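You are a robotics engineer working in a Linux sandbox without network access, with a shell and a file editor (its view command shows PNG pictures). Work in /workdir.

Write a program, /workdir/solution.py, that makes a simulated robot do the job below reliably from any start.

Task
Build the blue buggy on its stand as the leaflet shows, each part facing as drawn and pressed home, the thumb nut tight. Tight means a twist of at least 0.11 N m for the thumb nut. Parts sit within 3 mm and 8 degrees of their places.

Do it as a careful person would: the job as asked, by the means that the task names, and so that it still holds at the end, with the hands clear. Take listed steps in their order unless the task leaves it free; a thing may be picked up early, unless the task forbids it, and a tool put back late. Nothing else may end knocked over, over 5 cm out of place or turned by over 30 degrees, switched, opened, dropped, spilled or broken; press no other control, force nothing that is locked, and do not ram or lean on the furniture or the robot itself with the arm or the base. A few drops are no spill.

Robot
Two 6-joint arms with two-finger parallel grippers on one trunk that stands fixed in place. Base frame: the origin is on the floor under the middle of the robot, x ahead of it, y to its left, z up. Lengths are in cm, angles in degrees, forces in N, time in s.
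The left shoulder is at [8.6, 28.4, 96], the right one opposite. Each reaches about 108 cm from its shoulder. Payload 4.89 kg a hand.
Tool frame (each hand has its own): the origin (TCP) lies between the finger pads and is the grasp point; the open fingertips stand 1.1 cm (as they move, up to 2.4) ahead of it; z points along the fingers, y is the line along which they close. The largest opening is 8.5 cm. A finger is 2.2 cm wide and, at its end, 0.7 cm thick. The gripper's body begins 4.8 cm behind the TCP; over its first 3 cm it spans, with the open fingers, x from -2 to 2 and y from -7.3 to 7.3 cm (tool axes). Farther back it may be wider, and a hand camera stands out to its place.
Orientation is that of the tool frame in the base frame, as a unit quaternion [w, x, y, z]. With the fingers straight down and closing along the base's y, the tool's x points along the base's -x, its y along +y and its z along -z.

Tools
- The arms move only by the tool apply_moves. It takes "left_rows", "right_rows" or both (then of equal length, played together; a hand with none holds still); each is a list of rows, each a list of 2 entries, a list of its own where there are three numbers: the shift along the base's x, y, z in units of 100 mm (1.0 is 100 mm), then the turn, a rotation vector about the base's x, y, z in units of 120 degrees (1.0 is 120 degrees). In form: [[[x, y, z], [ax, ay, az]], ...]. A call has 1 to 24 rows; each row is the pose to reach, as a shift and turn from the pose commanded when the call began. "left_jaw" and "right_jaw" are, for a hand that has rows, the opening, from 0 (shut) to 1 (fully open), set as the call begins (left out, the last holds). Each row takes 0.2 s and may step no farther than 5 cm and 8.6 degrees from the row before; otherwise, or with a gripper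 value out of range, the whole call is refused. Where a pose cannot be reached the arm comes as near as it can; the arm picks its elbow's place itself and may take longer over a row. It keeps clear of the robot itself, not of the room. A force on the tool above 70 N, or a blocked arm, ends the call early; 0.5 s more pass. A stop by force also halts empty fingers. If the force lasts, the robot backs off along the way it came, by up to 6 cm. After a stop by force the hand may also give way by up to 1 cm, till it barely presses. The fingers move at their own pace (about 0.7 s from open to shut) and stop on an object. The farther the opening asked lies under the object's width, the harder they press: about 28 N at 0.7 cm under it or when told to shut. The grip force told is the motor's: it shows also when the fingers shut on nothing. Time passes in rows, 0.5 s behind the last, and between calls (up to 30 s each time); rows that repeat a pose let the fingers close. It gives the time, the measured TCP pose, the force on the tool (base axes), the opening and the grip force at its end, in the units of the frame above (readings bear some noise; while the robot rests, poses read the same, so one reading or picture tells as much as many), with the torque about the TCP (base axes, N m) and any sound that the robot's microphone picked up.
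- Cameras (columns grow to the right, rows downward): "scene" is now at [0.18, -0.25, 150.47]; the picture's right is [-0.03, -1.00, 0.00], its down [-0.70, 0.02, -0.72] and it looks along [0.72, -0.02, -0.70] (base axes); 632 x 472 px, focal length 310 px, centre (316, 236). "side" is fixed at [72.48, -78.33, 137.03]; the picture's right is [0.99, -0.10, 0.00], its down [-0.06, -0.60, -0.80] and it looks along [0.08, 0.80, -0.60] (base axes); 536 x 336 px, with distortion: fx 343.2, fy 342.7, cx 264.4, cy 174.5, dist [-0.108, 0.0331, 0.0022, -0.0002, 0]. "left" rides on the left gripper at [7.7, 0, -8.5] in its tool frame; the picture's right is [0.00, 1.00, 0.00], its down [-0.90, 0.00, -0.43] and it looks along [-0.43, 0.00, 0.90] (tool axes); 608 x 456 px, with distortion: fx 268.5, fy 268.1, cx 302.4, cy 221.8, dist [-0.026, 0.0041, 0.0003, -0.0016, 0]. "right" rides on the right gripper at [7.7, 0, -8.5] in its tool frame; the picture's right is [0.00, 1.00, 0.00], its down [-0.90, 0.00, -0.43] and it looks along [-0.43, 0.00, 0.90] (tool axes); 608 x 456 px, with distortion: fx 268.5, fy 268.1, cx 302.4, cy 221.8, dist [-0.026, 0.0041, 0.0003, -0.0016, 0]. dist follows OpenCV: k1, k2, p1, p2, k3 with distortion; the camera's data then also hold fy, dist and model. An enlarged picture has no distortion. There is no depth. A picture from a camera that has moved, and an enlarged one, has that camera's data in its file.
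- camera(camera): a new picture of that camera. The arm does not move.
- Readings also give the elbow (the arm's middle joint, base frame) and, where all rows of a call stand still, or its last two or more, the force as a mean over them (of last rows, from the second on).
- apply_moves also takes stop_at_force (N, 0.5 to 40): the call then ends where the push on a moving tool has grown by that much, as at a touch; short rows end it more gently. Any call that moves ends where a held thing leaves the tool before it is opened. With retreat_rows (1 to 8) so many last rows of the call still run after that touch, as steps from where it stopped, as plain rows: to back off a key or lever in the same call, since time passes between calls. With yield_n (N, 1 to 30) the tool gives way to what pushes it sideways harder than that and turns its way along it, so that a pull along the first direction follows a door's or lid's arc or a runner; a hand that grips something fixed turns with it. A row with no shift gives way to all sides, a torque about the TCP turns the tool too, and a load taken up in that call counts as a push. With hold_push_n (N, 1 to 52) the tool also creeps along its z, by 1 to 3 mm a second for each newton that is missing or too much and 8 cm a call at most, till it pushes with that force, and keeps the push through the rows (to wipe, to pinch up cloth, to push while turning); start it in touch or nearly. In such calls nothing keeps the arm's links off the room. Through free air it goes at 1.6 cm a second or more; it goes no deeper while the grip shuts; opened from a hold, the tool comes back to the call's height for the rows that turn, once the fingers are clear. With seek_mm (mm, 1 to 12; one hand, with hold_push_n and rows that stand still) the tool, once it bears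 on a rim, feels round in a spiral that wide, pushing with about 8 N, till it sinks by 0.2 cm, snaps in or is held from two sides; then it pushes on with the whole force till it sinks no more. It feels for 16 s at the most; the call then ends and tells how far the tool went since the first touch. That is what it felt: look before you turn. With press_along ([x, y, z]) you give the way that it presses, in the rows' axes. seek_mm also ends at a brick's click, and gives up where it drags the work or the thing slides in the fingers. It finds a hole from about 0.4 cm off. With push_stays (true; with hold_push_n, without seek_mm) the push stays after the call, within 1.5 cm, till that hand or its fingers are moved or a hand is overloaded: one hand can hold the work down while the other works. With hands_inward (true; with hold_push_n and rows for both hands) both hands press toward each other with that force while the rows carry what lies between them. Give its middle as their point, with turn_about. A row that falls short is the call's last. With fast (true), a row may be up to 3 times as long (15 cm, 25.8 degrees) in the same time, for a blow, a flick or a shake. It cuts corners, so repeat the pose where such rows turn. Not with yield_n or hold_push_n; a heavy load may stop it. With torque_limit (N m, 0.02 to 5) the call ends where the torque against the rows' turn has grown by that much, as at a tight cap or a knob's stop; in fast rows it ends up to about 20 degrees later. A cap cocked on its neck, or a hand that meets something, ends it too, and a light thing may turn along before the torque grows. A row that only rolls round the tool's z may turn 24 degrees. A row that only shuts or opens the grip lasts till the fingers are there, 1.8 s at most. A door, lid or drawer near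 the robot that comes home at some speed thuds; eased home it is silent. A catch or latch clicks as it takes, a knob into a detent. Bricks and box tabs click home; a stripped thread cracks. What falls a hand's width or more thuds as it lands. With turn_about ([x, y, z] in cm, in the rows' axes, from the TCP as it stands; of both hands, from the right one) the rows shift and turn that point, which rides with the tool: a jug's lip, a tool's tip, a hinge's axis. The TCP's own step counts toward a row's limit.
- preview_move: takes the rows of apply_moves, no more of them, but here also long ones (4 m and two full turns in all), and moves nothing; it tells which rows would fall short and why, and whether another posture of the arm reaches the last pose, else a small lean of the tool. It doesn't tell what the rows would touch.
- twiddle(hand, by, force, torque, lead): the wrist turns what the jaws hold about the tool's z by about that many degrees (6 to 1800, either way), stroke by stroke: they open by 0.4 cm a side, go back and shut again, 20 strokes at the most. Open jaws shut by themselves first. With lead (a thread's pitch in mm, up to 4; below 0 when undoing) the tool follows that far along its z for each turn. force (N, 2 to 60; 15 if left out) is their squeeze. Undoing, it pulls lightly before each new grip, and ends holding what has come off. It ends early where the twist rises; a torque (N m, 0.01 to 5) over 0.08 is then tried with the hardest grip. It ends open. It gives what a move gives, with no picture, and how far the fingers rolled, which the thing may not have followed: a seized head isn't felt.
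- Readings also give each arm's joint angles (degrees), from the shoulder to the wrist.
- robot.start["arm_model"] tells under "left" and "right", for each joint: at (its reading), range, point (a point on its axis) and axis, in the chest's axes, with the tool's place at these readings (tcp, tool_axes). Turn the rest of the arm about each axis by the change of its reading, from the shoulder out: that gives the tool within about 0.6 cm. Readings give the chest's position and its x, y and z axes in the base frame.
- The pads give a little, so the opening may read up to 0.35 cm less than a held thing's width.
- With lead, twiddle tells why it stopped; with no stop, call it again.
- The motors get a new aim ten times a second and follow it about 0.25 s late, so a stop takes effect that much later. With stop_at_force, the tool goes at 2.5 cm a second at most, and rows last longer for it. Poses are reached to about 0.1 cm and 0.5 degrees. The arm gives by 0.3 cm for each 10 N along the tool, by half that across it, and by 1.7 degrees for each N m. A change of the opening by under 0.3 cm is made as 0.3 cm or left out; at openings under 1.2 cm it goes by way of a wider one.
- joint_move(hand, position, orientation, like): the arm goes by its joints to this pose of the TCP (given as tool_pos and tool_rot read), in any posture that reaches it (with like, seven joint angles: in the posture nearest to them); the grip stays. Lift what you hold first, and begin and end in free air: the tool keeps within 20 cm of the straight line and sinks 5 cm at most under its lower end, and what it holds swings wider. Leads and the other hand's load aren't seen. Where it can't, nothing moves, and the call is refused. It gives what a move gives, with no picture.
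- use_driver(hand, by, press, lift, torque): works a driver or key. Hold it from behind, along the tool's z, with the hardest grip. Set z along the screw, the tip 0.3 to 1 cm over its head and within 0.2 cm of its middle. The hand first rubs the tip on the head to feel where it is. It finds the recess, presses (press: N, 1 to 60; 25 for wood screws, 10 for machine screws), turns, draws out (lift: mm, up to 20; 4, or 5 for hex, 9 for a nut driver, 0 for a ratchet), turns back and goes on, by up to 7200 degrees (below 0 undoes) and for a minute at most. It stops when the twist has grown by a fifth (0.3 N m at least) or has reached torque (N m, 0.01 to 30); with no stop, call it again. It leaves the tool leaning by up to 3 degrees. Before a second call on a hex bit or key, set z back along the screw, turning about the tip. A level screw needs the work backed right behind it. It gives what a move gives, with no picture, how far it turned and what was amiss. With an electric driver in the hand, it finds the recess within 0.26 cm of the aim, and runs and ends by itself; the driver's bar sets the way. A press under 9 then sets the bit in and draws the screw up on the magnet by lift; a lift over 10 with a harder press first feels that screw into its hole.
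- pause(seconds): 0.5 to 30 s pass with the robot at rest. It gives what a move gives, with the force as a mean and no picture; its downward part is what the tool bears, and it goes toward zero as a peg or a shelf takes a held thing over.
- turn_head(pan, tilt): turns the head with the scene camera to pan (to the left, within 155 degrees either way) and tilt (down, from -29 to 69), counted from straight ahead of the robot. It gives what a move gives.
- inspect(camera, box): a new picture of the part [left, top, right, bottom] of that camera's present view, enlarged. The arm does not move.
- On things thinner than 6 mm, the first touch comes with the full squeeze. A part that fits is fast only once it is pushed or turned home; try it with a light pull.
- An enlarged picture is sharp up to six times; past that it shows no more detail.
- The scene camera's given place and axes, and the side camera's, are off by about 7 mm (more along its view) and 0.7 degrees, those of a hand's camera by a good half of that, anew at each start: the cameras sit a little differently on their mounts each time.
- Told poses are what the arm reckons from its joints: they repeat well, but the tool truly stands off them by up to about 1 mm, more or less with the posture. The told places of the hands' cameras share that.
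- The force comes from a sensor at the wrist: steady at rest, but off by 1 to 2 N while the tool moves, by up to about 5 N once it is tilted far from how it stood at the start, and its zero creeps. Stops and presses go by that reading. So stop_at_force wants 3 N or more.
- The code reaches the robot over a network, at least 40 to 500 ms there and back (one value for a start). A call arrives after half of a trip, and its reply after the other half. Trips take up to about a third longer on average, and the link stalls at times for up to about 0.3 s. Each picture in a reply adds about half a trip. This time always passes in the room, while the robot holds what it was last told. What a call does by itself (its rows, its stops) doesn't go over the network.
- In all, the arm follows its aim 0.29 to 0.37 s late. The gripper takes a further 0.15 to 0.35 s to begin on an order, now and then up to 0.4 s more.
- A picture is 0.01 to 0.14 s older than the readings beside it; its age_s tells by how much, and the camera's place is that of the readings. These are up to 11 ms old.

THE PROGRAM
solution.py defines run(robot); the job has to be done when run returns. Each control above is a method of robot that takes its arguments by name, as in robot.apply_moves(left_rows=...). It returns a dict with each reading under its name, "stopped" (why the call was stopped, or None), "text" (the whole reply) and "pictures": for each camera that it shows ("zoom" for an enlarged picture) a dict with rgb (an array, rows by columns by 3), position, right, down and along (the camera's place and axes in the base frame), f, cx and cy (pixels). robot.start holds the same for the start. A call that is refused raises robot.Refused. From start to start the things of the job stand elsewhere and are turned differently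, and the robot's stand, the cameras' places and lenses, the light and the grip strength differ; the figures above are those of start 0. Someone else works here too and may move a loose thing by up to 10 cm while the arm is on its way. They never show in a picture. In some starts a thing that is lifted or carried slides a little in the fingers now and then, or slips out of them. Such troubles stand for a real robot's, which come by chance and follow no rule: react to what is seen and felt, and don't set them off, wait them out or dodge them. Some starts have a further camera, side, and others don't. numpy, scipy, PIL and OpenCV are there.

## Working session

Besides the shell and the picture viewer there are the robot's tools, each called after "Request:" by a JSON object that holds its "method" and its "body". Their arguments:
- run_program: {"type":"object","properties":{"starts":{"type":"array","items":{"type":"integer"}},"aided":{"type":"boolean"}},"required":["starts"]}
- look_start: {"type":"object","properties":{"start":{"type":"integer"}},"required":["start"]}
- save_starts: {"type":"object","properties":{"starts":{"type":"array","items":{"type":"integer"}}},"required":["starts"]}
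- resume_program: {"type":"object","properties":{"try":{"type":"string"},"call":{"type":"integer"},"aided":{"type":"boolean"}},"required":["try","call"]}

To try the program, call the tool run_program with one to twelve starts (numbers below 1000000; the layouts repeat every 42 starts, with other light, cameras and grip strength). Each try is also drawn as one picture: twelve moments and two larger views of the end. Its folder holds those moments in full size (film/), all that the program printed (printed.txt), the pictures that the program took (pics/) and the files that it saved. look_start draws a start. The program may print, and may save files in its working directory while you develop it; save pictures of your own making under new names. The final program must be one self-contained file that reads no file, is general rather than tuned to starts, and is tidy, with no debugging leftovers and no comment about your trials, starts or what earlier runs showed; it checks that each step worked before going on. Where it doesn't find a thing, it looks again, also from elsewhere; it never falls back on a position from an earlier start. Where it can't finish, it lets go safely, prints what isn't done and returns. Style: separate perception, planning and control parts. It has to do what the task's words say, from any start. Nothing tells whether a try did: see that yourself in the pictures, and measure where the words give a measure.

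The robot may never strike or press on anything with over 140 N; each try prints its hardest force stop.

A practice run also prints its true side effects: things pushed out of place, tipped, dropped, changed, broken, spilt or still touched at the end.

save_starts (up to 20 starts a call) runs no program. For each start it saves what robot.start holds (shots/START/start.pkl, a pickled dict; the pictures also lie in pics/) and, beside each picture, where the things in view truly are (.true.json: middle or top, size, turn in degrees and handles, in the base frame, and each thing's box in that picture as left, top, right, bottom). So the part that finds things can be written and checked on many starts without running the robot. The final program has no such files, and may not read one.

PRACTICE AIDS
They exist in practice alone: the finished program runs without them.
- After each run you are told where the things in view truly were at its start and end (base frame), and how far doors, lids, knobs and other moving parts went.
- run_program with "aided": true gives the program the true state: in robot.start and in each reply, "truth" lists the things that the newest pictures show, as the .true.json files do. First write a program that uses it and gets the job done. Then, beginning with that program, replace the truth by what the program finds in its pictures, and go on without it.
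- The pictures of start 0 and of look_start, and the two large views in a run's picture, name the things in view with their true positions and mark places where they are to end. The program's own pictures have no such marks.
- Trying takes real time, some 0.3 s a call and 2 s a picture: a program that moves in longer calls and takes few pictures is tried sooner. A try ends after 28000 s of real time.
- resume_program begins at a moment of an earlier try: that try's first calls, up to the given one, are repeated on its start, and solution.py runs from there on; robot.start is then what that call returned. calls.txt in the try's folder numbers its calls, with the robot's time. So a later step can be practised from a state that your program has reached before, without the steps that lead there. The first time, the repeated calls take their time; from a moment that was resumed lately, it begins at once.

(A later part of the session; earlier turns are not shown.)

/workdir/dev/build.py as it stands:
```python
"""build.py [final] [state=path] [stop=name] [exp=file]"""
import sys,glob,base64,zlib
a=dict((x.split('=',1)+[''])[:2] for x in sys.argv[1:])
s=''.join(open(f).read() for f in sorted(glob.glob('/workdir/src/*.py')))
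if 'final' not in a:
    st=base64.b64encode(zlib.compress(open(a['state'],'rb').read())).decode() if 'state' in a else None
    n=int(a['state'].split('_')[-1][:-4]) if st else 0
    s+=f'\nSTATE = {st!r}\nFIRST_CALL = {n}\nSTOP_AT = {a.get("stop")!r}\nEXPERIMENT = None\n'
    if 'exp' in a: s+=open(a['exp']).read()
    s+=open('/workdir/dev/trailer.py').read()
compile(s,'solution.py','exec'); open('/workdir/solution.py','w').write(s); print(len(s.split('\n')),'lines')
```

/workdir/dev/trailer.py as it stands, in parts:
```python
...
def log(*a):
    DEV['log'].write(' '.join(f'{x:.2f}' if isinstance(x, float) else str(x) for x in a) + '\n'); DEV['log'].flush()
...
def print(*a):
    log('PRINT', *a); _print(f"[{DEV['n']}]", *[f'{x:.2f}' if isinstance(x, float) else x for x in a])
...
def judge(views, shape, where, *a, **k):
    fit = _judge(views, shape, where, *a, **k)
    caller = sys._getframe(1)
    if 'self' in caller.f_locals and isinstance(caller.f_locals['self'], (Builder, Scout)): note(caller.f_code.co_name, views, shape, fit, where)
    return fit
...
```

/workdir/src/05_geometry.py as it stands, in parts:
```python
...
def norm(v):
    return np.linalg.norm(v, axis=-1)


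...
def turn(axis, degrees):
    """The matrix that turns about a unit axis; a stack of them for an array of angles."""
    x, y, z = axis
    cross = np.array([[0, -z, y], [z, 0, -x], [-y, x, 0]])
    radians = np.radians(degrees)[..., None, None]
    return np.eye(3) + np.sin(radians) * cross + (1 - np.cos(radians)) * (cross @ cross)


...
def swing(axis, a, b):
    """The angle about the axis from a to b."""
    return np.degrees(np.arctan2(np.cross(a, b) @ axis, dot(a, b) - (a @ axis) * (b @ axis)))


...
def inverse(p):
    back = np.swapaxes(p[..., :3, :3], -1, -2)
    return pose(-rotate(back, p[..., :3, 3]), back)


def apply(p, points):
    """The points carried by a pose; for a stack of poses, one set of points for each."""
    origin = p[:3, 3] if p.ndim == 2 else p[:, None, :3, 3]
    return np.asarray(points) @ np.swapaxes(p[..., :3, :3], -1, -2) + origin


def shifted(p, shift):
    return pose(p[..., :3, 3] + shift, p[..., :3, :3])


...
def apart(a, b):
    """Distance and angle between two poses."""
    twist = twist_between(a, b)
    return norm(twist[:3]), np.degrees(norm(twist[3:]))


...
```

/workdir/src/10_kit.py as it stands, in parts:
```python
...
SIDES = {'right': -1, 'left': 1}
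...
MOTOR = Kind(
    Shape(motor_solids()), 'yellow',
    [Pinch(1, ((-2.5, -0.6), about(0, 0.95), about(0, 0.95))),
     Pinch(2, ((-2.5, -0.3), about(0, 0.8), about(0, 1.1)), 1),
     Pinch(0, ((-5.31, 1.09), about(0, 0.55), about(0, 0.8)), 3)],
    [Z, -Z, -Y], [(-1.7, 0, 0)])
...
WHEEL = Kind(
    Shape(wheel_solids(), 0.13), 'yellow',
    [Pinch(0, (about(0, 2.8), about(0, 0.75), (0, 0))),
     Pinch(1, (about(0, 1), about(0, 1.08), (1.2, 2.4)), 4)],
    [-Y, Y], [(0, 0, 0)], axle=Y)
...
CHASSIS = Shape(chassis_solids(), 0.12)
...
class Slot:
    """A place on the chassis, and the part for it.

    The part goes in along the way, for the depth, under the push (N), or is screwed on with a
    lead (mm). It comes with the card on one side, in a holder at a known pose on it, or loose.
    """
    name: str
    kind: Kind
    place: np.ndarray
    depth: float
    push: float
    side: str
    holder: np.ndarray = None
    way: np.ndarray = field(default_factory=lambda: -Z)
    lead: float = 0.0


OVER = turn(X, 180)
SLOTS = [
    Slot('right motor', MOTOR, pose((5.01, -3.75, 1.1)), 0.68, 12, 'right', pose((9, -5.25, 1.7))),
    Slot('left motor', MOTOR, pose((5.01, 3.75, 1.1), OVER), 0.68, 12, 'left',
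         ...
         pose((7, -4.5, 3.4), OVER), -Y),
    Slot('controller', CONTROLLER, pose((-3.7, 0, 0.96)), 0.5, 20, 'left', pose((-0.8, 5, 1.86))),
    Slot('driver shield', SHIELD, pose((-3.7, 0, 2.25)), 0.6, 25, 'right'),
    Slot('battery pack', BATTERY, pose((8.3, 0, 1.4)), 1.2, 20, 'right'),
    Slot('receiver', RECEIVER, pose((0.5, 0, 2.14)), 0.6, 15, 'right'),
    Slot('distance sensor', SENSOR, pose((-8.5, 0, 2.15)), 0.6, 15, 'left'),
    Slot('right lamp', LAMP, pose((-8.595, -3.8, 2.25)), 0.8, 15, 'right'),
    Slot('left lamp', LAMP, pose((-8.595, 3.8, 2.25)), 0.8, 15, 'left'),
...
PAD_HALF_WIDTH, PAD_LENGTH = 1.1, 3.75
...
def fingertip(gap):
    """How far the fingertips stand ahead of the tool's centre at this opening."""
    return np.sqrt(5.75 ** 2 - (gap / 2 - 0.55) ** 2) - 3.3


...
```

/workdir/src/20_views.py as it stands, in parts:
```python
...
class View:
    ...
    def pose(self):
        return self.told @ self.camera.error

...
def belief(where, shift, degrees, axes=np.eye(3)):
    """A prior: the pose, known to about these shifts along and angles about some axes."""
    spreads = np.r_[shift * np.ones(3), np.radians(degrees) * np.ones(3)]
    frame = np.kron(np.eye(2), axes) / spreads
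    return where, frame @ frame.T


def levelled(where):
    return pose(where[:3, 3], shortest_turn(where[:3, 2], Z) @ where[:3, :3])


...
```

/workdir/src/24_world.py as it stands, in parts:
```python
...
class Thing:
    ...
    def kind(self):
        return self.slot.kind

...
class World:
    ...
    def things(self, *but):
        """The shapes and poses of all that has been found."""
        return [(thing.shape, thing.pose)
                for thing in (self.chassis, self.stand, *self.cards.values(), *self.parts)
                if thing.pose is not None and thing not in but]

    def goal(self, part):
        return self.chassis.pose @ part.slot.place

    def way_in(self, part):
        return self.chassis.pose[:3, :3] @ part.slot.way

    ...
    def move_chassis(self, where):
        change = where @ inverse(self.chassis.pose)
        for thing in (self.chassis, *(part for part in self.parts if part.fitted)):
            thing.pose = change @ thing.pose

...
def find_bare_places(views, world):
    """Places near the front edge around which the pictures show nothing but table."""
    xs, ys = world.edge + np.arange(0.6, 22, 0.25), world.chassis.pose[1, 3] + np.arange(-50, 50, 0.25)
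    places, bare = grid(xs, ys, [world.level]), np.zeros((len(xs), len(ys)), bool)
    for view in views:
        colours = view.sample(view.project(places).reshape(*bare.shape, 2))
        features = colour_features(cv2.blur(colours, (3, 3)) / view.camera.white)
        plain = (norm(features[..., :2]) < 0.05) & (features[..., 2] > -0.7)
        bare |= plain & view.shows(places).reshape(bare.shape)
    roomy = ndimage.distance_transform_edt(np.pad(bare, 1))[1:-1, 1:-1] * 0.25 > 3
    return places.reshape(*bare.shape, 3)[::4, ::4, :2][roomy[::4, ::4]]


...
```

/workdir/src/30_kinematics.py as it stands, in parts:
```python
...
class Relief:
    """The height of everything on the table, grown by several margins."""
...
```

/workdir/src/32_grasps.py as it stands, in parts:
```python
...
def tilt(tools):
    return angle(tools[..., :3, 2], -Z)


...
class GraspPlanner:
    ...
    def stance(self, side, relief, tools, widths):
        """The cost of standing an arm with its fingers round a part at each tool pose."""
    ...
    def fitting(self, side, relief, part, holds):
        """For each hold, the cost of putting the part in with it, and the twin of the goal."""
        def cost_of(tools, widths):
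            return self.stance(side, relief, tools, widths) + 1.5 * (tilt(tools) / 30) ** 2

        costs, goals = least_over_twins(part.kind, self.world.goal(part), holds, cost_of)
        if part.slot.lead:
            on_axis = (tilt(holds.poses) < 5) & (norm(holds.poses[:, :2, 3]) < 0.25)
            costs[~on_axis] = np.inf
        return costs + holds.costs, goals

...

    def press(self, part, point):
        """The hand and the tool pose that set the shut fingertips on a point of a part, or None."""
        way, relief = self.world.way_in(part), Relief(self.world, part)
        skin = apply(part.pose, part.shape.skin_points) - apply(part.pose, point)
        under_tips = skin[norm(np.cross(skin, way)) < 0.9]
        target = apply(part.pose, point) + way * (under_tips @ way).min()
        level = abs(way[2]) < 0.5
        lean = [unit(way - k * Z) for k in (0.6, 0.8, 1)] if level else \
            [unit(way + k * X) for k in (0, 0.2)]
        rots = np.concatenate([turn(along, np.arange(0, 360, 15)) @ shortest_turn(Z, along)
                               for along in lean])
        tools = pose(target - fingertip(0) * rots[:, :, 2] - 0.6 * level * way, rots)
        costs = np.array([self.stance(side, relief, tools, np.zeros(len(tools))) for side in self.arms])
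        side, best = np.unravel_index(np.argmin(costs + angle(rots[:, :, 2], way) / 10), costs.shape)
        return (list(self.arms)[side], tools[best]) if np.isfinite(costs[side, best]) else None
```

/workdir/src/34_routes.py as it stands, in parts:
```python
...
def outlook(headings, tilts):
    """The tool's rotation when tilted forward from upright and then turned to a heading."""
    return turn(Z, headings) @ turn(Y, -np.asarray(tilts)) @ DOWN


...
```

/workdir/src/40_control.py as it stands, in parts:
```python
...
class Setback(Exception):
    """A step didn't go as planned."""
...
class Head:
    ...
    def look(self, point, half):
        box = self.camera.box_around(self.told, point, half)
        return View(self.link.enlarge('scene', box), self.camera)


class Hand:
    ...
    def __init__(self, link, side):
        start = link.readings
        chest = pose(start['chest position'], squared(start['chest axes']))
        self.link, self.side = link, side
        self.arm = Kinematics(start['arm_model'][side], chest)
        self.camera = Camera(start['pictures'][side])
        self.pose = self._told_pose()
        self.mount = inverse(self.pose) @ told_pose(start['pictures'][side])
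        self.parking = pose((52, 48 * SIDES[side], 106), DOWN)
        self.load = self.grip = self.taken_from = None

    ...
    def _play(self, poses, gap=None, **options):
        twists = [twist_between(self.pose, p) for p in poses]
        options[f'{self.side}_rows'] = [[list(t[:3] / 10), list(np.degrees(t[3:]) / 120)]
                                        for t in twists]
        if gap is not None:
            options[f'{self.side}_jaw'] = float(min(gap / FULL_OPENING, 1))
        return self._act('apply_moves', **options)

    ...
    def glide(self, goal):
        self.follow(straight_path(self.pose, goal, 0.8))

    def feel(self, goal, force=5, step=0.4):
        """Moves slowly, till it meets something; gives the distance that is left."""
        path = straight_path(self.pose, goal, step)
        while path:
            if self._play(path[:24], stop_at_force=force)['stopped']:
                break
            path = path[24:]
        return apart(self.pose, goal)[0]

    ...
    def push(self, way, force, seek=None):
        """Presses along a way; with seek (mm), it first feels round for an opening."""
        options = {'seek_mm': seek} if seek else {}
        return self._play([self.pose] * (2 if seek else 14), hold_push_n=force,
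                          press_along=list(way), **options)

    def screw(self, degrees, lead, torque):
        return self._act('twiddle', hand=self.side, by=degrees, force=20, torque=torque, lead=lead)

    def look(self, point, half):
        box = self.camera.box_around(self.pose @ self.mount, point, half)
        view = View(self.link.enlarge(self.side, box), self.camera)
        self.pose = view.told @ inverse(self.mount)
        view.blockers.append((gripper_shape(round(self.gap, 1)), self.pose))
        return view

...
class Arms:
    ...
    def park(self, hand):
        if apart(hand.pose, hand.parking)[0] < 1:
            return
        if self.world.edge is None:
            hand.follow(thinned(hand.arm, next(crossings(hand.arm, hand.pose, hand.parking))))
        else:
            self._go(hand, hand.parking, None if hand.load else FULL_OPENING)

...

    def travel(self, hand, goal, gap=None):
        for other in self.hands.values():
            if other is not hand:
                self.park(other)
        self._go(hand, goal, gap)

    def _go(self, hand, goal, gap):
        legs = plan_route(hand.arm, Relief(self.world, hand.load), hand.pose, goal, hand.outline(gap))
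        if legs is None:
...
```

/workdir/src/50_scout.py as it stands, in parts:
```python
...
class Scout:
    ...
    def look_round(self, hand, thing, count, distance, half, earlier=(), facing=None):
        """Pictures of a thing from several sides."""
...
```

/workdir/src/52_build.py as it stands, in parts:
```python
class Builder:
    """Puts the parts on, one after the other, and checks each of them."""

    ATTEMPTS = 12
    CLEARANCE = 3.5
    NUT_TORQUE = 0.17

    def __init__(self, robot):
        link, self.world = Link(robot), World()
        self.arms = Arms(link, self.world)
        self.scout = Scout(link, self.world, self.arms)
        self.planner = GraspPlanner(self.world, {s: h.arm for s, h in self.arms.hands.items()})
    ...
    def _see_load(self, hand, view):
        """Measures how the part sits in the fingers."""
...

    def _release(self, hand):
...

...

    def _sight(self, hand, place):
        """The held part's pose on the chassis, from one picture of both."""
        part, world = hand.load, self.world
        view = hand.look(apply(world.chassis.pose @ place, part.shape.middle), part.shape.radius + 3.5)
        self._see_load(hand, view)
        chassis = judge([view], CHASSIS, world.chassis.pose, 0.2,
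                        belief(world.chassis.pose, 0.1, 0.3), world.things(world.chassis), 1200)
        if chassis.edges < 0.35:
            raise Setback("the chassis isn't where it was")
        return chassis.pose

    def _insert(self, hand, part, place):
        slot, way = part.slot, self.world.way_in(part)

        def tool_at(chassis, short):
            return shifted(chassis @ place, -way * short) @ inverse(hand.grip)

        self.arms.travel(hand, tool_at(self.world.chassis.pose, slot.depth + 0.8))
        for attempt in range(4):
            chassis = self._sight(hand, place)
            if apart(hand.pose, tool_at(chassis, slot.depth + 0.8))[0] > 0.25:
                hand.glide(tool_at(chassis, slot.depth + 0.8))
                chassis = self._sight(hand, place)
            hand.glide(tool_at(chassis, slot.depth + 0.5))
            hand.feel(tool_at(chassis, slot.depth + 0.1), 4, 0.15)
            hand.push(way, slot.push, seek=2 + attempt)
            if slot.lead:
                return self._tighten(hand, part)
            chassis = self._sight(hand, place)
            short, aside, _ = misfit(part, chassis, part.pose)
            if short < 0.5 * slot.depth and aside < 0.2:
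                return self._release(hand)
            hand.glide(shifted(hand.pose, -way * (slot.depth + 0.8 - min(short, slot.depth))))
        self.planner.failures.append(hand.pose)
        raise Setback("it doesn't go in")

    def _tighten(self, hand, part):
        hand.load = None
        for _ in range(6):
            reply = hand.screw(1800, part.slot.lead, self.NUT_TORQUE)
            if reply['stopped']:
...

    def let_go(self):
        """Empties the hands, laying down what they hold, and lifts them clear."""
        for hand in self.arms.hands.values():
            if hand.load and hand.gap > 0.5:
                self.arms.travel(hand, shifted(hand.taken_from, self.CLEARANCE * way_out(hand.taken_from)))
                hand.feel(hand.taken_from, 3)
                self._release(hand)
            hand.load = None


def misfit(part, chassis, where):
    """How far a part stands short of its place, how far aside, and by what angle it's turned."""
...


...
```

View /workdir/runs/012_start4/film.png

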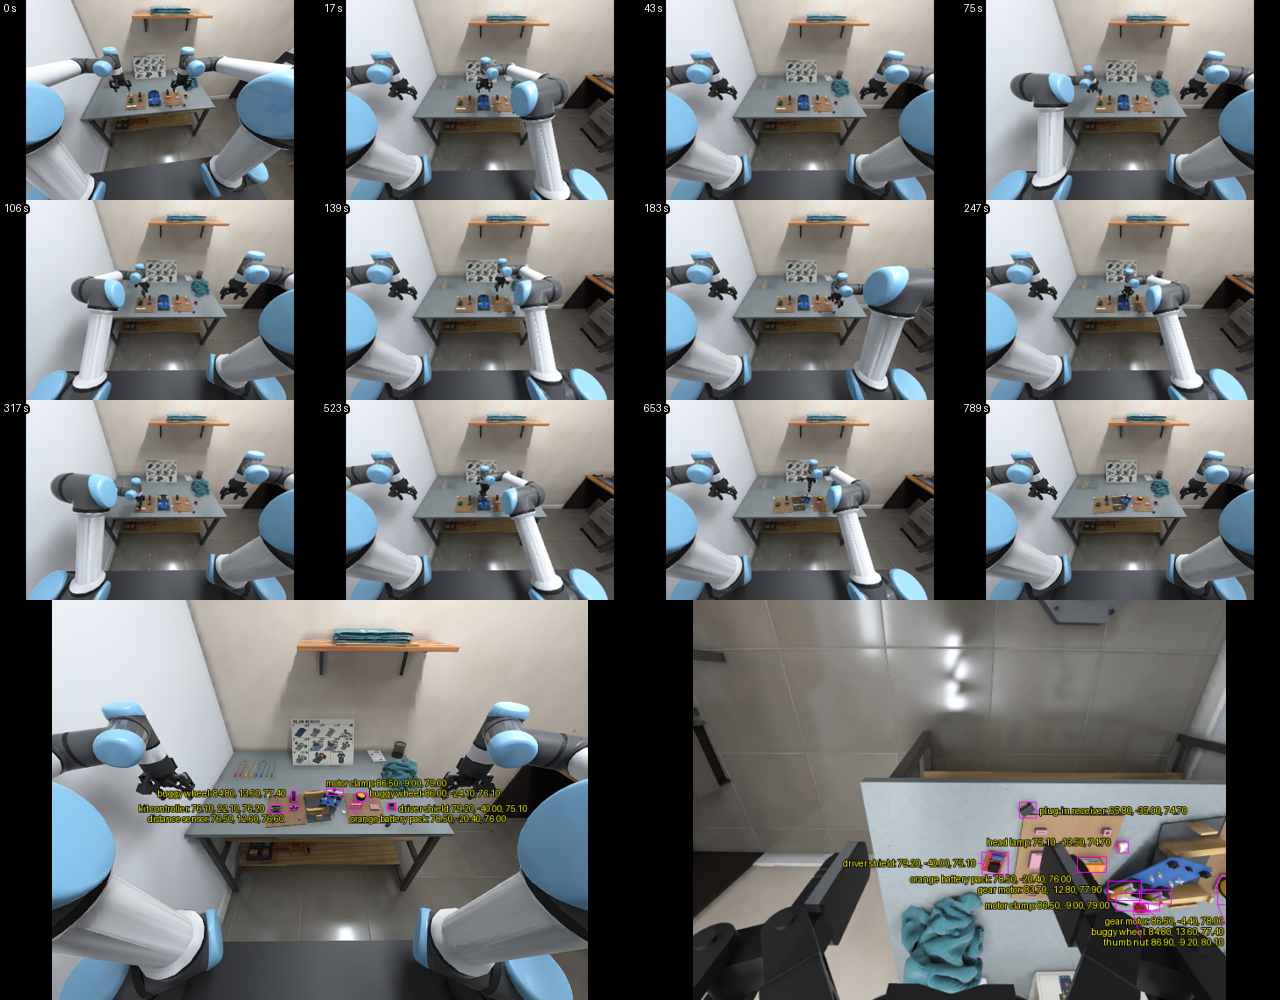

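```bash
cd /workdir && cat > dev/lg.sh <<'EOF'
#!/bin/bash
# lg.sh run from to : compact log between two call numbers
awk -v a=$2 -v b=$3 '/^#/{n=substr($1,2)+0} n>=a&&n<=b' /workdir/runs/$1*/log.txt | sed -E "s/(left|right) joints allow a turn about the tool's z of: \[[^]]*\]( \| )?//; s/apply_moves //; s/'//g; s/_rows//; s/STOPPED (.{0,110}).*\| /STOP /; s/the force on the tool changed by as much as was asked.*/force/" | cut -c1-${4:-330}
EOF
chmod +x dev/lg.sh; dev/lg.sh 012 114 222
```

```text
#114 212.9 {right: 12, right_jaw: 0.4} -> [80.01, -27.81, 83.62] F[0.3, 0.4, 0.4] gap 3.45  
#115 215.3 {right: 8} -> [86.49, -30.31, 81.74] F[0.3, 1.3, 0.5] gap 3.45  
#116 None inspect {camera: right, box: [201, 162, 376, 293]}  
   FIT _pick motor [116] e0.82 p0.57 n283 [ 85.82 -30.97  75.73] up [-0.01  0.    1.  ] [-0.01 -0.01 -0.   -0.12  0.45  0.07]
#117 216.6 {right: 2} -> [86.38, -30.3, 80.61] F[0.3, 0.4, 0.5] gap 3.45  
#118 218.6 {stop_at_force: 5, right: 6} -> [86.37, -30.31, 78.3] F[0.5, 0.5, 0.3] gap 3.45  
#119 220.1 {right: 1, right_jaw: 0.0} -> [86.37, -30.32, 78.31] F[0.6, 0.3, 0.5] gap 1.92  
#120 221.9 {right: 5} -> [86.36, -30.3, 81.74] F[0.5, 0.8, -0.5] gap 1.92  
#121 None inspect {camera: right, box: [187, 188, 384, 336]}  
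   FIT find_in_hand motor [121] e0.80 p0.55 n211 [ 85.81 -30.95  79.15] up [-0. -0.  1.] [ 0.03 -0.01 -0.04 -0.18 -0.59 -0.23]
   PLACE slot=True [83.27 -8.79 79.74] up [0. 0. 1.] tilt 1
#122 223.5 {right: 2} -> [86.34, -30.33, 86.2] F[0.0, 1.4, -0.2] gap 1.92  
#123 225.5 {right: 6} -> [81.77, -8.79, 86.31] F[0.2, 0.4, 0.0] gap 1.92  
#124 226.8 {right: 3} -> [81.74, -8.77, 83.79] F[0.3, 0.2, 0.1] gap 1.92  
#125 None inspect {camera: right, box: [150, 143, 423, 348]}  
   FIT find_in_hand motor [125] e0.84 p0.50 n211 [81.18 -9.43 81.21] up [-0.01  0.    1.  ] [-0.    0.   -0.01 -0.09  0.38  0.05]
   FIT _sight chassis [125] e0.71 p0.67 n363 [78.25 -5.07 80.56] up [0. 0. 1.] [-0.01 -0.03  0.07  0.09 -0.02 -0.05]
#126 228.0 {right: 1} -> [81.62, -8.9, 83.54] F[0.3, 1.0, 0.2] gap 1.92  
#127 229.4 {stop_at_force: 4, right: 3} -> [81.75, -8.84, 83.21] F[0.2, 0.3, 0.2] gap 1.92  
#128 247.1 {hold_push_n: 12, press_along: [0.0, 0.0, -1.0], seek_mm: 2, right: 2} -> [81.7, -8.94, 82.4] F[2.0, 2.9, 6.8] gap 1.89  the right tool went since the first touch: [-0.02, -0.1, 0.01]
#129 None inspect {camera: right, box: [138, 148, 438, 373]}  
   FIT find_in_hand motor [129] e0.81 p0.55 n195 [81.16 -9.56 79.86] up [ 0. -0.  1.] [-0.01  0.    0.01 -0.1  -0.02  0.09]
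   FIT _sight chassis [129] e0.70 p0.71 n362 [78.31 -5.1  80.58] up [0. 0. 1.] [ 0.04 -0.06  0.09  0.08 -0.02 -0.08]
   MISFIT right motor [0.04 0.06 0.74] [-0.04 -0.02  0.04 -0.14 -0.07  0.72]
#130 249.2 {right: 1, right_jaw: 0.32} -> [81.69, -8.94, 82.41] F[0.2, 0.7, -0.1] gap 2.67  
#131 250.9 {right: 5} -> [81.5, -9.02, 85.56] F[-0.3, 0.8, -0.7] gap 2.67  
#132 252.1 {right: 1} -> [81.48, -9.04, 87.02] F[-0.3, 0.8, -1.0] gap 2.67  
#133 253.9 {right: 2, right_jaw: 1.0} -> [76.91, -9.56, 91.63] F[0.4, 1.0, -0.6] gap 8.49  
#134 None inspect {camera: right, box: [216, 160, 385, 287]}  
#135 257.3 {right: 12, right_jaw: 1.0} -> [81.15, -12.76, 91.62] F[-0.3, 0.6, 0.5] gap 8.49  
#136 258.7 {right: 3} -> [82.33, -13.76, 91.66] F[-0.8, 0.7, 0.1] gap 8.49  
#137 None inspect {camera: right, box: [217, 162, 385, 288]}  
   FIT _check chassis [134, 137] e0.75 p0.75 n1315 [78.25 -5.11 80.55] up [-0. -0.  1.] [-0.01 -0.08  0.06 -0.03  0.08 -0.01]
   FIT _check motor [134, 137] e0.81 p0.72 n587 [81.14 -9.56 79.79] up [ 0. -0.  1.] [-0.02 -0.01 -0.07 -0.02 -0.17 -0.16]
   MISFIT right motor [-0.01  0.04  0.6 ] [-0.02 -0.02  0.   -0.05 -0.34  0.49]
PRINT right motor check -0.01 0.04 0.60 0.81 0.72
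===== install left motor from call 137 real 403
   PICK left motor left cost 2.7 hold 0.9 w 1.90 open 3.4 tilt 0 at [-1.55  0.   -2.54]
#138 262.8 {right: 12, right_jaw: 1.0} -> [57.75, -41.52, 103.23] F[0.8, 0.6, 0.0] gap 8.49  
#139 264.2 {right: 3} -> [52.0, -47.99, 105.97] F[-0.4, 1.0, 0.4] gap 8.49  
#140 267.8 {left: 14, left_jaw: 0.4} -> [85.68, 19.8, 81.61] F[-0.5, 0.4, 0.1] gap 3.45  
#141 None inspect {camera: left, box: [232, 174, 398, 298]}  
   FIT _pick motor [141] e0.83 p0.56 n322 [85.22 20.5  75.61] up [-0. -0. -1.] [-0.02 -0.01  0.01  0.05  0.35  0.04]
#142 269.1 {left: 2} -> [85.81, 19.95, 80.58] F[-0.4, -0.1, 0.2] gap 3.45  
#143 271.3 {stop_at_force: 5, left: 7} -> [85.76, 19.8, 78.09] F[-0.1, 0.0, 0.1] gap 3.45  
#144 272.9 {left: 1, left_jaw: 0.0} -> [85.77, 19.82, 78.08] F[0.0, 0.3, 0.2] gap 1.92  
#145 274.7 {left: 5} -> [85.76, 19.82, 81.66] F[0.0, 0.1, -0.7] gap 1.89  
#146 None inspect {camera: left, box: [225, 198, 409, 337]}  
   FIT find_in_hand motor [146] e0.76 p0.54 n197 [85.34 20.43 78.36] up [-0.04  0.02 -1.  ] [ 0.15 -0.03 -0.78 -1.91  2.    0.11]
   PLACE slot=True [83.28 -1.29 79.74] up [ 0. -0. -1.] tilt 3
#147 276.4 {left: 2} -> [85.75, 19.83, 86.18] F[-0.1, -0.1, -0.4] gap 1.89  
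#148 278.4 {left: 6} -> [81.42, -1.37, 86.04] F[-0.3, -0.1, -0.2] gap 1.89  
#149 279.6 {left: 2} -> [81.51, -1.35, 84.56] F[0.1, 0.0, -0.3] gap 1.89  
#150 None inspect {camera: left, box: [190, 153, 436, 337]}  
   FIT find_in_hand motor [150] e0.74 p0.50 n210 [81.19 -0.66 81.29] up [-0.   -0.01 -1.  ] [-0.02  0.   -0.01  0.44  0.12 -0.29]
   FIT _sight chassis [150] e0.74 p0.63 n424 [78.27 -5.11 80.52] up [0. 0. 1.] [ 0.01 -0.08  0.03  0.   -0.02 -0.05]
#151 280.8 {left: 1} -> [81.53, -1.36, 84.26] F[-0.3, 0.2, -0.4] gap 1.89  
#152 282.3 {stop_at_force: 4, left: 4} -> [81.45, -1.46, 83.8] F[0.2, -0.3, 0.5] gap 1.89  
#153 300.3 {hold_push_n: 12, press_along: [0.0, 0.0, -1.0], seek_mm: 2, left: 2} -> [81.69, -1.25, 82.98] F[-5.5, -3.6, 8.1] gap 1.89  the left tool went since the first touch: [0.24, 0.2, -0.15]
#154 None inspect {camera: left, box: [178, 157, 449, 361]}  
   FIT find_in_hand motor [154] e0.78 p0.57 n187 [81.29 -0.53 79.75] up [-0.04 -0.01 -1.  ] [-0.04  0.   -0.    0.02  1.42  0.21]
   FIT _sight chassis [154] e0.72 p0.65 n404 [78.22 -4.98 80.48] up [-0. -0.  1.] [-0.05  0.06 -0.01 -0.02  0.01  0.03]
   MISFIT left motor [0.02 0.17 2.5 ] [ 0.16  0.04 -0.07  0.43  2.46 -0.08]
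#155 303.2 {left: 1, left_jaw: 0.32} -> [81.68, -1.26, 83.0] F[-0.3, 0.1, -0.3] gap 2.67  
#156 305.0 {left: 5} -> [81.9, -1.2, 86.04] F[-0.4, 0.2, -0.3] gap 2.67  
#157 307.2 {left: 3, left_jaw: 1.0} -> [77.01, -0.56, 91.45] F[0.2, 0.1, -0.4] gap 8.52  
#158 None inspect {camera: left, box: [222, 167, 385, 289]}  
#159 310.8 {left: 13, left_jaw: 1.0} -> [81.32, 3.8, 91.48] F[0.2, 0.1, 0.1] gap 8.52  
#160 None inspect {camera: left, box: [221, 167, 385, 289]}  
   FIT _check chassis [158, 160] e0.75 p0.73 n1316 [78.26 -4.98 80.46] up [0. 0. 1.] [-0.    0.06 -0.03  0.   -0.01  0.01]
   FIT _check motor [158, 160] e0.82 p0.70 n581 [81.21 -0.54 79.69] up [ 0.    0.01 -1.  ] [-0.08 -0.03  0.05 -0.94 -2.62 -0.36]
   MISFIT left motor [-0.01  0.06  0.69] [ 0.04  0.02 -0.   -0.52 -0.15 -0.43]
PRINT left motor check -0.01 0.06 0.69 0.82 0.70
===== install motor clamp from call 160 real 493
   PICK motor clamp left cost 1.3 hold 0.0 w 2.00 open 3.5 tilt 0 at [ 0.   -0.   -1.93]
#161 315.5 {left: 6, left_jaw: 0.41} -> [70.1, 18.43, 81.18] F[-0.1, -0.3, -0.4] gap 3.57  
#162 None inspect {camera: left, box: [201, 170, 407, 324]}  
   FIT _pick clamp [162] e0.87 p0.56 n317 [70.1  18.37 75.71] up [-0. -0. -1.] [ 0.02  0.    0.03  0.01 -0.07  0.07]
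#163 316.9 {left: 2} -> [70.15, 18.37, 80.02] F[0.0, 0.0, -0.1] gap 3.57  
#164 318.8 {stop_at_force: 5, left: 6} -> [70.14, 18.36, 77.65] F[-0.3, 0.1, -0.1] gap 3.57  
#165 320.2 {left: 1, left_jaw: 0.0} -> [70.13, 18.37, 77.65] F[-0.2, -0.1, 0.1] gap 2.01  
#166 321.9 {left: 5} -> [70.1, 18.38, 81.1] F[-0.2, 0.3, -0.5] gap 2.01  
#167 None inspect {camera: left, box: [186, 195, 422, 373]}  
   FIT find_in_hand clamp [167] e0.80 p0.34 n241 [70.07 18.39 79.18] up [-0. -0. -1.] [-0.01  0.01  0.02  0.22  0.08 -0.17]
   PLACE slot=True [82.17 -5.04 81.24] up [ 0. -0. -1.] tilt 0
#168 324.0 {left: 2} -> [70.07, 18.4, 87.13] F[-0.2, 0.3, -0.5] gap 2.01  
#169 326.4 {left: 8} -> [82.21, -5.1, 87.07] F[0.1, 0.0, 0.2] gap 2.01  
#170 327.6 {left: 2} -> [82.18, -4.97, 85.76] F[-0.2, -0.1, -0.2] gap 2.01  
#171 None inspect {camera: left, box: [160, 149, 447, 364]}  
   FIT find_in_hand clamp [171] e0.83 p0.39 n297 [82.18 -4.96 83.81] up [ 0.  0. -1.] [ 0.    0.02  0.01 -0.13 -0.04  0.01]
   FIT _sight chassis [171] e0.75 p0.62 n598 [78.28 -4.95 80.49] up [0. 0. 1.] [ 0.02  0.09 -0.    0.07 -0.05  0.  ]
#172 328.8 {left: 1} -> [82.2, -4.93, 85.48] F[0.3, 0.2, 0.1] gap 2.01  
#173 330.1 {stop_at_force: 4, left: 3} -> [82.16, -5.06, 85.05] F[-0.1, -0.3, -0.1] gap 2.01  
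#174 348.7 {hold_push_n: 8, press_along: [0.0, 0.0, -1.0], seek_mm: 2, left: 2} -> [82.28, -5.1, 83.14] F[0.4, 3.1, 7.1] gap 2.01  the left tool went since the first touch: [0.09, -0.07, 0.0]
#175 None inspect {camera: left, box: [132, 156, 471, 411]}  
   FIT find_in_hand clamp [175] e0.85 p0.35 n270 [82.28 -5.09 81.23] up [ 0. -0. -1.] [ 0.    0.01  0.01  0.07 -0.1   0.04]
   FIT _sight chassis [175] e0.72 p0.69 n606 [78.35 -5.04 80.52] up [0. 0. 1.] [ 0.09  0.    0.03  0.02 -0.06 -0.05]
   MISFIT motor clamp [-0.04  0.06  0.71] [ 0.03 -0.05 -0.04  0.11 -0.21 -0.66]
#176 351.1 {left: 1, left_jaw: 0.33} -> [82.28, -5.1, 83.15] F[-0.2, 0.1, -0.1] gap 2.85  
#177 352.9 {left: 5} -> [82.22, -5.21, 86.19] F[0.1, 0.1, -0.6] gap 2.85  
#178 355.1 {left: 3, left_jaw: 1.0} -> [82.32, -0.77, 92.92] F[-0.1, 0.3, -0.1] gap 8.52  
#179 None inspect {camera: left, box: [208, 157, 398, 300]}  
#180 358.6 {left: 13, left_jaw: 1.0} -> [77.98, -5.04, 92.96] F[0.3, 0.4, -0.2] gap 8.52  
#181 None inspect {camera: left, box: [208, 156, 398, 299]}  
   FIT _check chassis [179, 181] e0.72 p0.68 n1242 [78.33 -5.09 80.46] up [ 0. -0.  1.] [ 0.06 -0.05 -0.03 -0.   -0.1  -0.08]
   FIT _check clamp [179, 181] e0.86 p0.78 n663 [82.26 -5.13 81.21] up [ 0.02 -0.   -1.  ] [-0.02 -0.04 -0.02 -0.12 -0.87 -0.  ]
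   MISFIT motor clamp [-0.01  0.05  1.22] [ 0.04 -0.03 -0.01  0.02 -1.04 -0.64]
PRINT motor clamp check -0.01 0.05 1.22 0.86 0.78
===== install thumb nut from call 181 real 590
   PICK thumb nut right cost 2.1 hold 0.2 w 2.38 open 3.9 tilt 43 at [0.   0.   2.11]
#182 367.2 {left: 17, left_jaw: 1.0} -> [52.01, 48.02, 106.02] F[0.0, 0.1, 0.0] gap 8.52  
#183 370.2 {right: 11, right_jaw: 0.46} -> [64.72, -20.25, 80.25] F[0.1, 3.2, -1.8] gap 3.87  
#184 None inspect {camera: right, box: [245, 165, 357, 249]}  
   FIT _pick nut [184] e0.81 p0.69 n190 [ 66.29 -20.43  75.  ] up [-0.    0.69  0.72] [-0.03 -0.02 -0.04  0.09 -0.14  0.09]
#185 371.6 {right: 2} -> [64.69, -20.22, 79.12] F[1.0, 3.5, -2.3] gap 3.87  
#186 373.8 {stop_at_force: 5, right: 7} -> [64.69, -20.25, 76.7] F[0.3, 2.8, -2.3] gap 3.87  
#187 375.1 {right: 1, right_jaw: 0.0} -> [64.69, -20.25, 76.7] F[0.5, 3.0, -2.0] gap 2.31  
#188 376.9 {right: 5} -> [64.7, -20.25, 80.22] F[0.2, 3.8, -2.4] gap 2.31  
#189 None inspect {camera: right, box: [248, 236, 350, 312]}  
   FIT find_in_hand nut [189] e0.90 p0.51 n148 [ 66.27 -20.45  78.51] up [-0.    0.68  0.73] [-0.   -0.   -0.03  0.02  0.14 -0.01]
   PLACE slot=True [82.17 -5.04 82.64] up [-0.  0.  1.] tilt 0
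#190 379.9 {right: 2} -> [64.69, -20.25, 87.65] F[0.2, 3.0, -2.2] gap 2.31  
#191 382.7 {right: 10} -> [82.16, -4.99, 87.77] F[-0.6, 1.0, 0.9] gap 2.31  
#192 383.8 {right: 2} -> [82.19, -5.05, 86.65] F[0.2, 0.4, 0.5] gap 2.31  
#193 None inspect {camera: right, box: [209, 184, 391, 321]}  
   FIT find_in_hand nut [193] e0.86 p0.74 n146 [82.16 -5.04 84.27] up [ 0.01 -0.    1.  ] [ 0.   -0.   -0.   -0.05 -0.11  0.01]
   FIT _sight chassis [193] e0.67 p0.69 n256 [78.29 -5.09 80.54] up [0. 0. 1.] [ 0.02 -0.06  0.05  0.02 -0.02 -0.07]
#194 385.0 {right: 1} -> [82.2, -5.14, 86.23] F[0.2, 0.4, 0.2] gap 2.31  
#195 386.4 {stop_at_force: 4, right: 3} -> [82.26, -5.07, 85.97] F[-0.1, 0.3, -0.1] gap 2.31  
#196 393.3 {hold_push_n: 6, press_along: [0.0, 0.0, -1.0], seek_mm: 2, right: 2} -> [82.11, -5.19, 85.36] F[0.4, 2.3, 0.5] gap 2.31 STOP stopped in row 2 (right hand): it sank and bears again, or is held from two sides; the commanded pose is now the measured one
#197 458.7 twiddle {hand: right, by: 1800, force: 20, torque: 0.17, lead: 0.8} -> [82.19, -5.1, 85.24] F[0.0, 0.9, 0.2] gap 3.51  fingers rolled: 1050.0 | strokes: 7
#198 522.7 twiddle {hand: right, by: 1800, force: 20, torque: 0.17, lead: 0.8} -> [82.18, -5.11, 85.06] F[-0.1, 0.4, -0.3] gap 3.48  fingers rolled: 900.0 | strokes: 6
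#199 557.1 twiddle {hand: right, by: 1800, force: 20, torque: 0.17, lead: 0.8} -> [82.22, -5.06, 85.08] F[0.0, 1.2, -0.2] gap 3.48 STOP stopped: the twist at the wrist rose to the torque asked for
#200 558.9 {right: 5} -> [82.21, -5.05, 88.62] F[-0.6, -0.2, 0.2] gap 3.51  
#201 561.1 {right: 3, right_jaw: 1.0} -> [78.43, -7.23, 94.09] F[0.2, 2.1, 0.8] gap 8.52  
#202 None inspect {camera: right, box: [243, 181, 359, 268]}  
#203 564.5 {right: 12, right_jaw: 1.0} -> [81.88, -6.08, 94.69] F[-0.1, 1.3, -0.6] gap 8.52  
#204 566.2 {right: 5} -> [83.3, -5.76, 94.8] F[0.0, 1.1, 0.2] gap 8.52  
#205 None inspect {camera: right, box: [242, 180, 358, 267]}  
   FIT _check chassis [202, 205] e0.67 p0.69 n603 [78.2  -5.14 80.57] up [ 0. -0.  1.] [-0.06 -0.11  0.08 -0.   -0.04  0.48]
   FIT _check nut [202, 205] e0.82 p0.73 n392 [82.11 -5.1  82.53] up [-0.01  0.    1.  ] [-0.05 -0.06  0.14  0.25  0.35  0.45]
   MISFIT thumb nut [0.05 0.02 0.47] [ 0.02  0.01  0.05  0.25  0.39 -0.  ]
PRINT thumb nut check 0.05 0.02 0.47 0.82 0.73
===== install right wheel from call 205 real 905
   PICK right wheel right cost 2.5 hold 0.4 w 5.60 open 7.1 tilt 23 at [ 0.   -0.85 -1.26]
#206 572.3 {right: 9, right_jaw: 0.84} -> [86.04, -21.42, 82.12] F[0.4, 0.6, 1.5] gap 7.11  
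#207 None inspect {camera: right, box: [220, 171, 384, 294]}  
   FIT _pick wheel [207] e0.67 p0.63 n384 [ 85.91 -20.59  77.38] up [-0. -0. -1.] [-0.03 -0.05 -0.02 -0.48 -0.04  0.32]
#208 573.7 {right: 2} -> [85.93, -21.42, 81.07] F[-0.1, 0.4, 1.6] gap 7.11  
#209 575.9 {stop_at_force: 5, right: 7} -> [85.92, -21.43, 78.62] F[0.1, -0.2, 1.0] gap 7.08  
#210 578.1 {right: 1, right_jaw: 0.0} -> [85.93, -21.43, 78.64] F[-0.1, 0.0, 1.3] gap 5.55  
#211 579.9 {right: 5} -> [85.93, -21.42, 82.15] F[-0.2, 0.1, 1.4] gap 5.55  
#212 None inspect {camera: right, box: [212, 226, 386, 356]}  
   FIT find_in_hand wheel [212] e0.70 p0.62 n368 [ 85.86 -20.6   80.88] up [ 0. -0. -1.] [-0.   -0.05 -0.02  0.08  0.02  0.14]
   PLACE slot=True [ 83.27 -11.24  79.74] up [ 0.  0. -1.] tilt 22
#213 582.5 {right: 1} -> [85.91, -21.41, 85.51] F[-0.1, 0.4, 0.3] gap 5.55  
#214 583.9 {right: 3} -> [83.3, -13.84, 85.54] F[0.9, 0.5, 1.1] gap 5.55  
#215 585.5 {right: 4} -> [83.25, -13.73, 81.06] F[-0.3, -0.2, 1.0] gap 5.55  
#216 None inspect {camera: right, box: [170, 209, 427, 403]}  
   FIT find_in_hand wheel [216] e0.68 p0.61 n382 [ 83.16 -12.92  79.76] up [ 0. -0. -1.] [-0.   -0.01 -0.   -0.04 -0.03  0.02]
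   FIT _sight chassis [216] e0.74 p0.52 n158 [78.22 -5.04 80.55] up [0. 0. 1.] [-0.05  0.    0.06  0.   -0.01  0.04]
#217 586.7 {right: 1} -> [83.32, -13.54, 81.01] F[-0.2, -0.1, 1.2] gap 5.55  
#218 588.2 {stop_at_force: 4, right: 4} -> [83.19, -13.05, 81.08] F[0.3, 0.3, 0.9] gap 5.55  
#219 600.9 {hold_push_n: 25, press_along: [0.0, 1.0, 0.0], seek_mm: 2, right: 2} -> [83.72, -5.48, 81.54] F[0.1, -10.6, 2.3] gap 5.55  the right tool went since the first touch: [0.51, 6.65, 0.46]
#220 None inspect {camera: right, box: [123, 1, 545, 317]}  
   FIT find_in_hand wheel [220] e0.69 p0.54 n84 [83.58 -4.79 80.21] up [-0.   -0.12 -0.99] [ 0.01 -0.01 -0.01 -0.95 -0.11  0.16]
   FIT _sight chassis [220] e0.09 p0.32 n431 [78.25 -5.01 80.51] up [ 0. -0.  1.] [-0.02  0.02  0.02 -0.01 -0.02  0.03]
PRINT right wheel: the chassis isnt where it was
#221 602.4 {right: 2} -> [83.62, -5.09, 88.98] F[-0.4, -0.7, -1.2] gap 5.55  
#222 604.2 {right: 5} -> [85.88, -21.46, 89.1] F[0.6, 0.4, 0.6] gap 5.55  heard: thud
```

```bash
cd /workdir && python3 - <<'EOF'
def sub(path, old, new):
    s=open(path).read(); assert s.count(old)==1,(path,old,s.count(old)); open(path,'w').write(s.replace(old,new))
def between(path,a,b,new):
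    s=open(path).read(); i=s.index(a); j=s.index(b,i) if b else len(s); open(path,'w').write(s[:i]+new+s[j:])

between('src/32_grasps.py','    def press(self, part, point):',None,'''    def touch(self, part, point, way, sides):
        """A hand and a tool pose that set the shut fingertips on a part, or None.

        They meet it on the line that runs along the way through one of its points.
        """
        skin = apply(part.pose, part.shape.skin_points - point) - part.pose[:3, 3]
        reach = 0.9 if way[2] < -0.5 else 0.4
        target = apply(part.pose, point) + way * (skin[norm(np.cross(skin, way)) < reach] @ way).min()
        if way[2] < -0.5:
            rots = np.concatenate([turn(Y, -lean) @ outlook(np.arange(0, 360, 15), 0) for lean in (0, 8)])
            tips = np.array([0, 0, fingertip(0)])
        else:
            rots = np.concatenate([turn(Y, -lean) @ outlook(swing(Z, X, way), np.arange(20, 41, 5))
                                   for lean in (0, 10, 20)])
            tips = np.array([0.08 - PAD_HALF_WIDTH, 0, fingertip(0) - 0.1])
        tools, relief = pose(target - rots @ tips, rots), Relief(self.world, part)
        costs = np.array([self.stance(side, relief, tools, np.zeros(len(tools))) for side in sides])
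        side, best = np.unravel_index(np.argmin(costs + tilt(tools) / 10), costs.shape)
        return (sides[side], tools[best]) if np.isfinite(costs[side, best]) else None
''')
sub('src/32_grasps.py','''        if part.slot.lead:
''','''        if part.slot.sideways and side != part.slot.side:
            costs[:] = np.inf
        if part.slot.lead:
''')
sub('src/10_kit.py','''    lead: float = 0.0
''','''    lead: float = 0.0

    @property
    def sideways(self):
        return self.way[2] == 0
''')
sub('src/24_world.py','for thing in (self.chassis, *(part','for thing in (self.chassis, self.stand, *(part')
sub('src/40_control.py','''    def travel(self, hand, goal, gap=None):
        for other in self.hands.values():
            if other is not hand:
                self.park(other)
        self._go(hand, goal, gap)

    def _go(self, hand, goal, gap):
''','''    def other(self, hand):
        return next(other for other in self.hands.values() if other is not hand)

    def travel(self, hand, goal, gap=None):
        self.park(self.other(hand))
        self.join(hand, goal, gap)

    def join(self, hand, goal, gap=None):
        """Moves a hand on its own side of the buggy, leaving the other one where it is."""
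''')
sub('src/40_control.py','self._go(hand, hand.parking','self.join(hand, hand.parking')
sub('src/40_control.py','''    def feel(self''','''    def settle(self, goal):
        """Glides to a pose, and corrects what the arm misses it by."""
        self.glide(goal)
        for _ in range(2):
            if apart(self.pose, goal)[0] > 0.05:
                self._play([goal])

    def feel(self''')
sub('src/40_control.py','(2 if seek else 14)','(2 if seek else 12)')

between('src/52_build.py','    def _sight(self','    def let_go','''    def _sight(self, hand, place):
        """Measures the held part and the chassis in one picture of both."""
        part, world = hand.load, self.world
        view = hand.look(apply(world.chassis.pose @ place, part.shape.middle), part.shape.radius + 3.5)
        self._see_load(hand, view)
        chassis = judge([view], CHASSIS, world.chassis.pose, 0.3,
                        belief(world.chassis.pose, 0.15, 0.3), world.things(world.chassis), 1200)
        if chassis.edges < 0.4:
            world.chassis.doubtful = True
            raise Setback("the chassis isn't where it was")
        return chassis.pose

    def _back_up(self, hand, part):
        """Sets the other hand's fingertips against the far end of the axle that takes a push."""
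        way, hub = self.world.way_in(part), self.world.goal(part)[:3, 3]
        on_axle = [p for p in self.world.parts if p.fitted and p.kind in (MOTOR, WHEEL)]
        far = max(on_axle, key=lambda p: (p.pose[:3, 3] - hub) @ way)
        helper = self.arms.other(hand)
        plan = self.planner.touch(far, np.zeros(3), -way, [helper.side])
        if plan is None:
            raise Setback("the other hand can't back it up")
        self.arms.join(helper, shifted(plan[1], 1.5 * way), 0)
        helper.feel(shifted(plan[1], -0.1 * way), 3, 0.1)
        helper.retreat = 2 * way

    def _insert(self, hand, part, place):
        slot, world = part.slot, self.world
        way, hover = world.way_in(part), slot.depth + 0.8

        def tool_at(chassis, short):
            return shifted(chassis @ place, -way * short) @ inverse(hand.grip)

        self.arms.travel(hand, tool_at(world.chassis.pose, hover))
        if slot.sideways:
            self._back_up(hand, part)
        for attempt in range(4):
            chassis = self._sight(hand, place)
            if apart(hand.pose, tool_at(chassis, hover))[0] > 0.3:
                hand.glide(tool_at(chassis, hover))
                chassis = self._sight(hand, place)
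            hand.settle(tool_at(chassis, slot.depth + 0.25))
            home = tool_at(chassis, 0)
            at_mouth = hand.feel(home, 4, 0.12) > slot.depth - 0.3
            if at_mouth or not slot.lead:
                hand.push(way, slot.push, seek=2 + attempt if at_mouth else None)
            short = (home - hand.pose)[:3, 3] @ way
            if slot.sideways and short < 0:
                world.move_chassis(shifted(world.chassis.pose, -short * way))
            if slot.lead:
                return self._tighten(hand, part)
            self._see_load(hand, hand.look(apply(world.chassis.pose @ place, part.shape.middle),
                                           part.shape.radius + 1))
            entered = misfit(part, chassis, part.pose)[0] < slot.depth - 0.25
            if entered or hand.feel(shifted(hand.pose, -0.8 * way), 4, 0.15) > 0.3:
                return self._release(hand)
        self.planner.failures.append(hand.pose)
        raise Setback("it doesn't go in")

    def _tighten(self, hand, part):
        hand.load = None
        for _ in range(6):
            reply = hand.screw(1800, part.slot.lead, self.NUT_TORQUE)
            if reply['stopped']:
                break
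        part.pose = self.world.goal(part)
        hand.glide(shifted(hand.pose, self.CLEARANCE * Z))

    def _check(self, hand, part):
        world = self.world
        for attempt in range(3):
            self._withdraw()
            views = self.scout.look_round(hand, part, 2, 23, part.shape.radius + 3.5)
            chassis = judge(views, CHASSIS, world.chassis.pose, 0.3,
                            belief(world.chassis.pose, 0.5, 2), world.things(world.chassis), 1200)
            fit = judge(views, part.shape, part.pose, 0.3, belief(part.pose, 0.5, 10), world.things(part))
            part.pose = fit.pose
            if apart(chassis.pose, world.chassis.pose)[0] > 0.15:
                world.move_chassis(levelled(shifted(chassis.pose, Z * (world.chassis.pose - chassis.pose)[2, 3])))
            short, aside, degrees = misfit(part, chassis.pose, fit.pose)
            print(part.slot.name, 'check', short, aside, degrees, fit.edges, fit.paint)
            if not fit.good or aside > 0.3 or short > part.slot.depth:
                raise Setback("it isn't in its place")
            if short < 0.3 and degrees < 5:
                part.fitted = True
                return
            self._press(part)
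        raise Setback("it doesn't go home")

    def _press(self, part):
        way = self.world.way_in(part)
        sides = [part.slot.side] if part.slot.sideways else list(SIDES)
        for point in part.kind.press_points:
            plan = self.planner.touch(part, np.array(point), way, sides)
            if plan is not None:
                hand, tool = self.arms.hands[plan[0]], plan[1]
                self.arms.travel(hand, shifted(tool, -1.2 * way), 0)
                if part.slot.sideways:
                    self._back_up(hand, part)
                hand.feel(shifted(tool, -0.2 * way))
                hand.push(way, 35)
                hand.glide(shifted(tool, -1.2 * way))

    def _withdraw(self):
        """Takes a backing hand off the buggy."""
        for hand in self.arms.hands.values():
            if hand.retreat is not None:
                retreat, hand.retreat = hand.retreat, None
                hand.glide(shifted(hand.pose, retreat))
                self.arms.park(hand)

''')
sub('src/52_build.py','''lifts them clear."""
''','''lifts them clear."""
        self._withdraw()
''')
sub('src/40_control.py','self.load = self.grip = self.taken_from = None','self.load = self.grip = self.taken_from = self.retreat = None')
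sub('src/52_build.py','ATTEMPTS = 12','ATTEMPTS = 6')
s=open('src/10_kit.py').read()
s=s.replace("0.5, 20, 'left'","0.5, 25, 'left'").replace("1.2, 20, 'right'","1.2, 25, 'right'").replace("0.6, 15,","0.6, 22,").replace("0.8, 15,","0.8, 18,")
open('src/10_kit.py','w').write(s)
EOF
ls runs/012_start4/*.pkl; python3 dev/build.py state=runs/012_start4/state_205.pkl
```

```text
runs/012_start4/looks.pkl
runs/012_start4/state_113.pkl
runs/012_start4/state_137.pkl
runs/012_start4/state_160.pkl
runs/012_start4/state_181.pkl
runs/012_start4/state_205.pkl
2421 lines
```

Request:
{"method": "resume_program", "body": {"try": "012_start4", "call": 205}}

```text
start 4: the program ran to its end; ended at 710 s after 74 calls; force stops 0; side effects: kit wheel1 is still touched; picture: runs/013_start4/film.png
truly, at the start (base frame, cm): gear motor middle [85.2, 20.5, 75.7], turned 173.0 degrees; gear motor middle [85.9, -30.9, 75.7], turned 3.0 degrees; motor clamp middle [70.1, 18.4, 75.8], turned -91.0 degrees; buggy wheel middle [85.2, 10.1, 77.4], turned 4.0 degrees; head lamp middle [89.4, 24.4, 75.3], turned 170.0 degrees; buggy wheel middle [86.0, -20.5, 77.4], turned 4.0 degrees; head lamp middle [75.1, -13.5, 74.7], turned 14.0 degrees; thumb nut middle [66.4, -20.4, 75.0], turned 23.0 degrees; orange battery pack middle [78.5, -20.2, 76.0], turned -90.0 degrees; kit controller middle [77.5, 19.8, 76.2], turned -91.0 degrees; driver shield middle [79.2, -40.0, 75.1], turned 167.0 degrees; distance sensor middle [76.9, 10.3, 76.6], turned -91.0 degrees; plug-in receiver middle [65.9, -35.0, 74.7], turned 130.0 degrees; chassis parts card middle [78.2, 14.7, 75.1], turned -91.0 degrees; power parts card middle [79.0, -25.0, 74.8], turned -90.0 degrees; buggy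 chassis middle [78.3, -5.0, 79.8], turned -90.0 degrees
truly, at the end (base frame, cm): gear motor middle [62.1, -46.0, 100.3], turned 3.0 degrees; gear motor middle [54.1, -45.9, 103.9], turned -177.0 degrees; motor clamp middle [58.8, -46.9, 103.5], turned 180.0 degrees; buggy wheel middle [85.2, 10.1, 77.4], turned 4.0 degrees; head lamp middle [89.4, 24.4, 75.3], turned 170.0 degrees; buggy wheel middle [52.4, -48.0, 104.5], turned -177.0 degrees; head lamp middle [75.1, -13.5, 74.7], turned 14.0 degrees; thumb nut middle [59.2, -46.9, 104.5], turned -49.0 degrees; orange battery pack middle [78.5, -20.2, 76.0], turned -90.0 degrees; kit controller middle [77.5, 19.8, 76.2], turned -91.0 degrees; driver shield middle [79.2, -40.0, 75.1], turned 167.0 degrees; distance sensor middle [76.9, 10.3, 76.6], turned -91.0 degrees; plug-in receiver middle [65.9, -35.0, 74.7], turned 130.0 degrees; buggy chassis middle [58.2, -43.1, 102.0], turned 179.0 degrees
[236] right wheel check -0.37 0.20 8.63 0.20 0.57
[236] right wheel: it isn't in its place
[248] right wheel: it doesn't show in the fingers
[274] right wheel: the chassis isn't where it was
[278] Stopped: the right arm fell short (None)
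calls 279 pictures 15 real 1171
```

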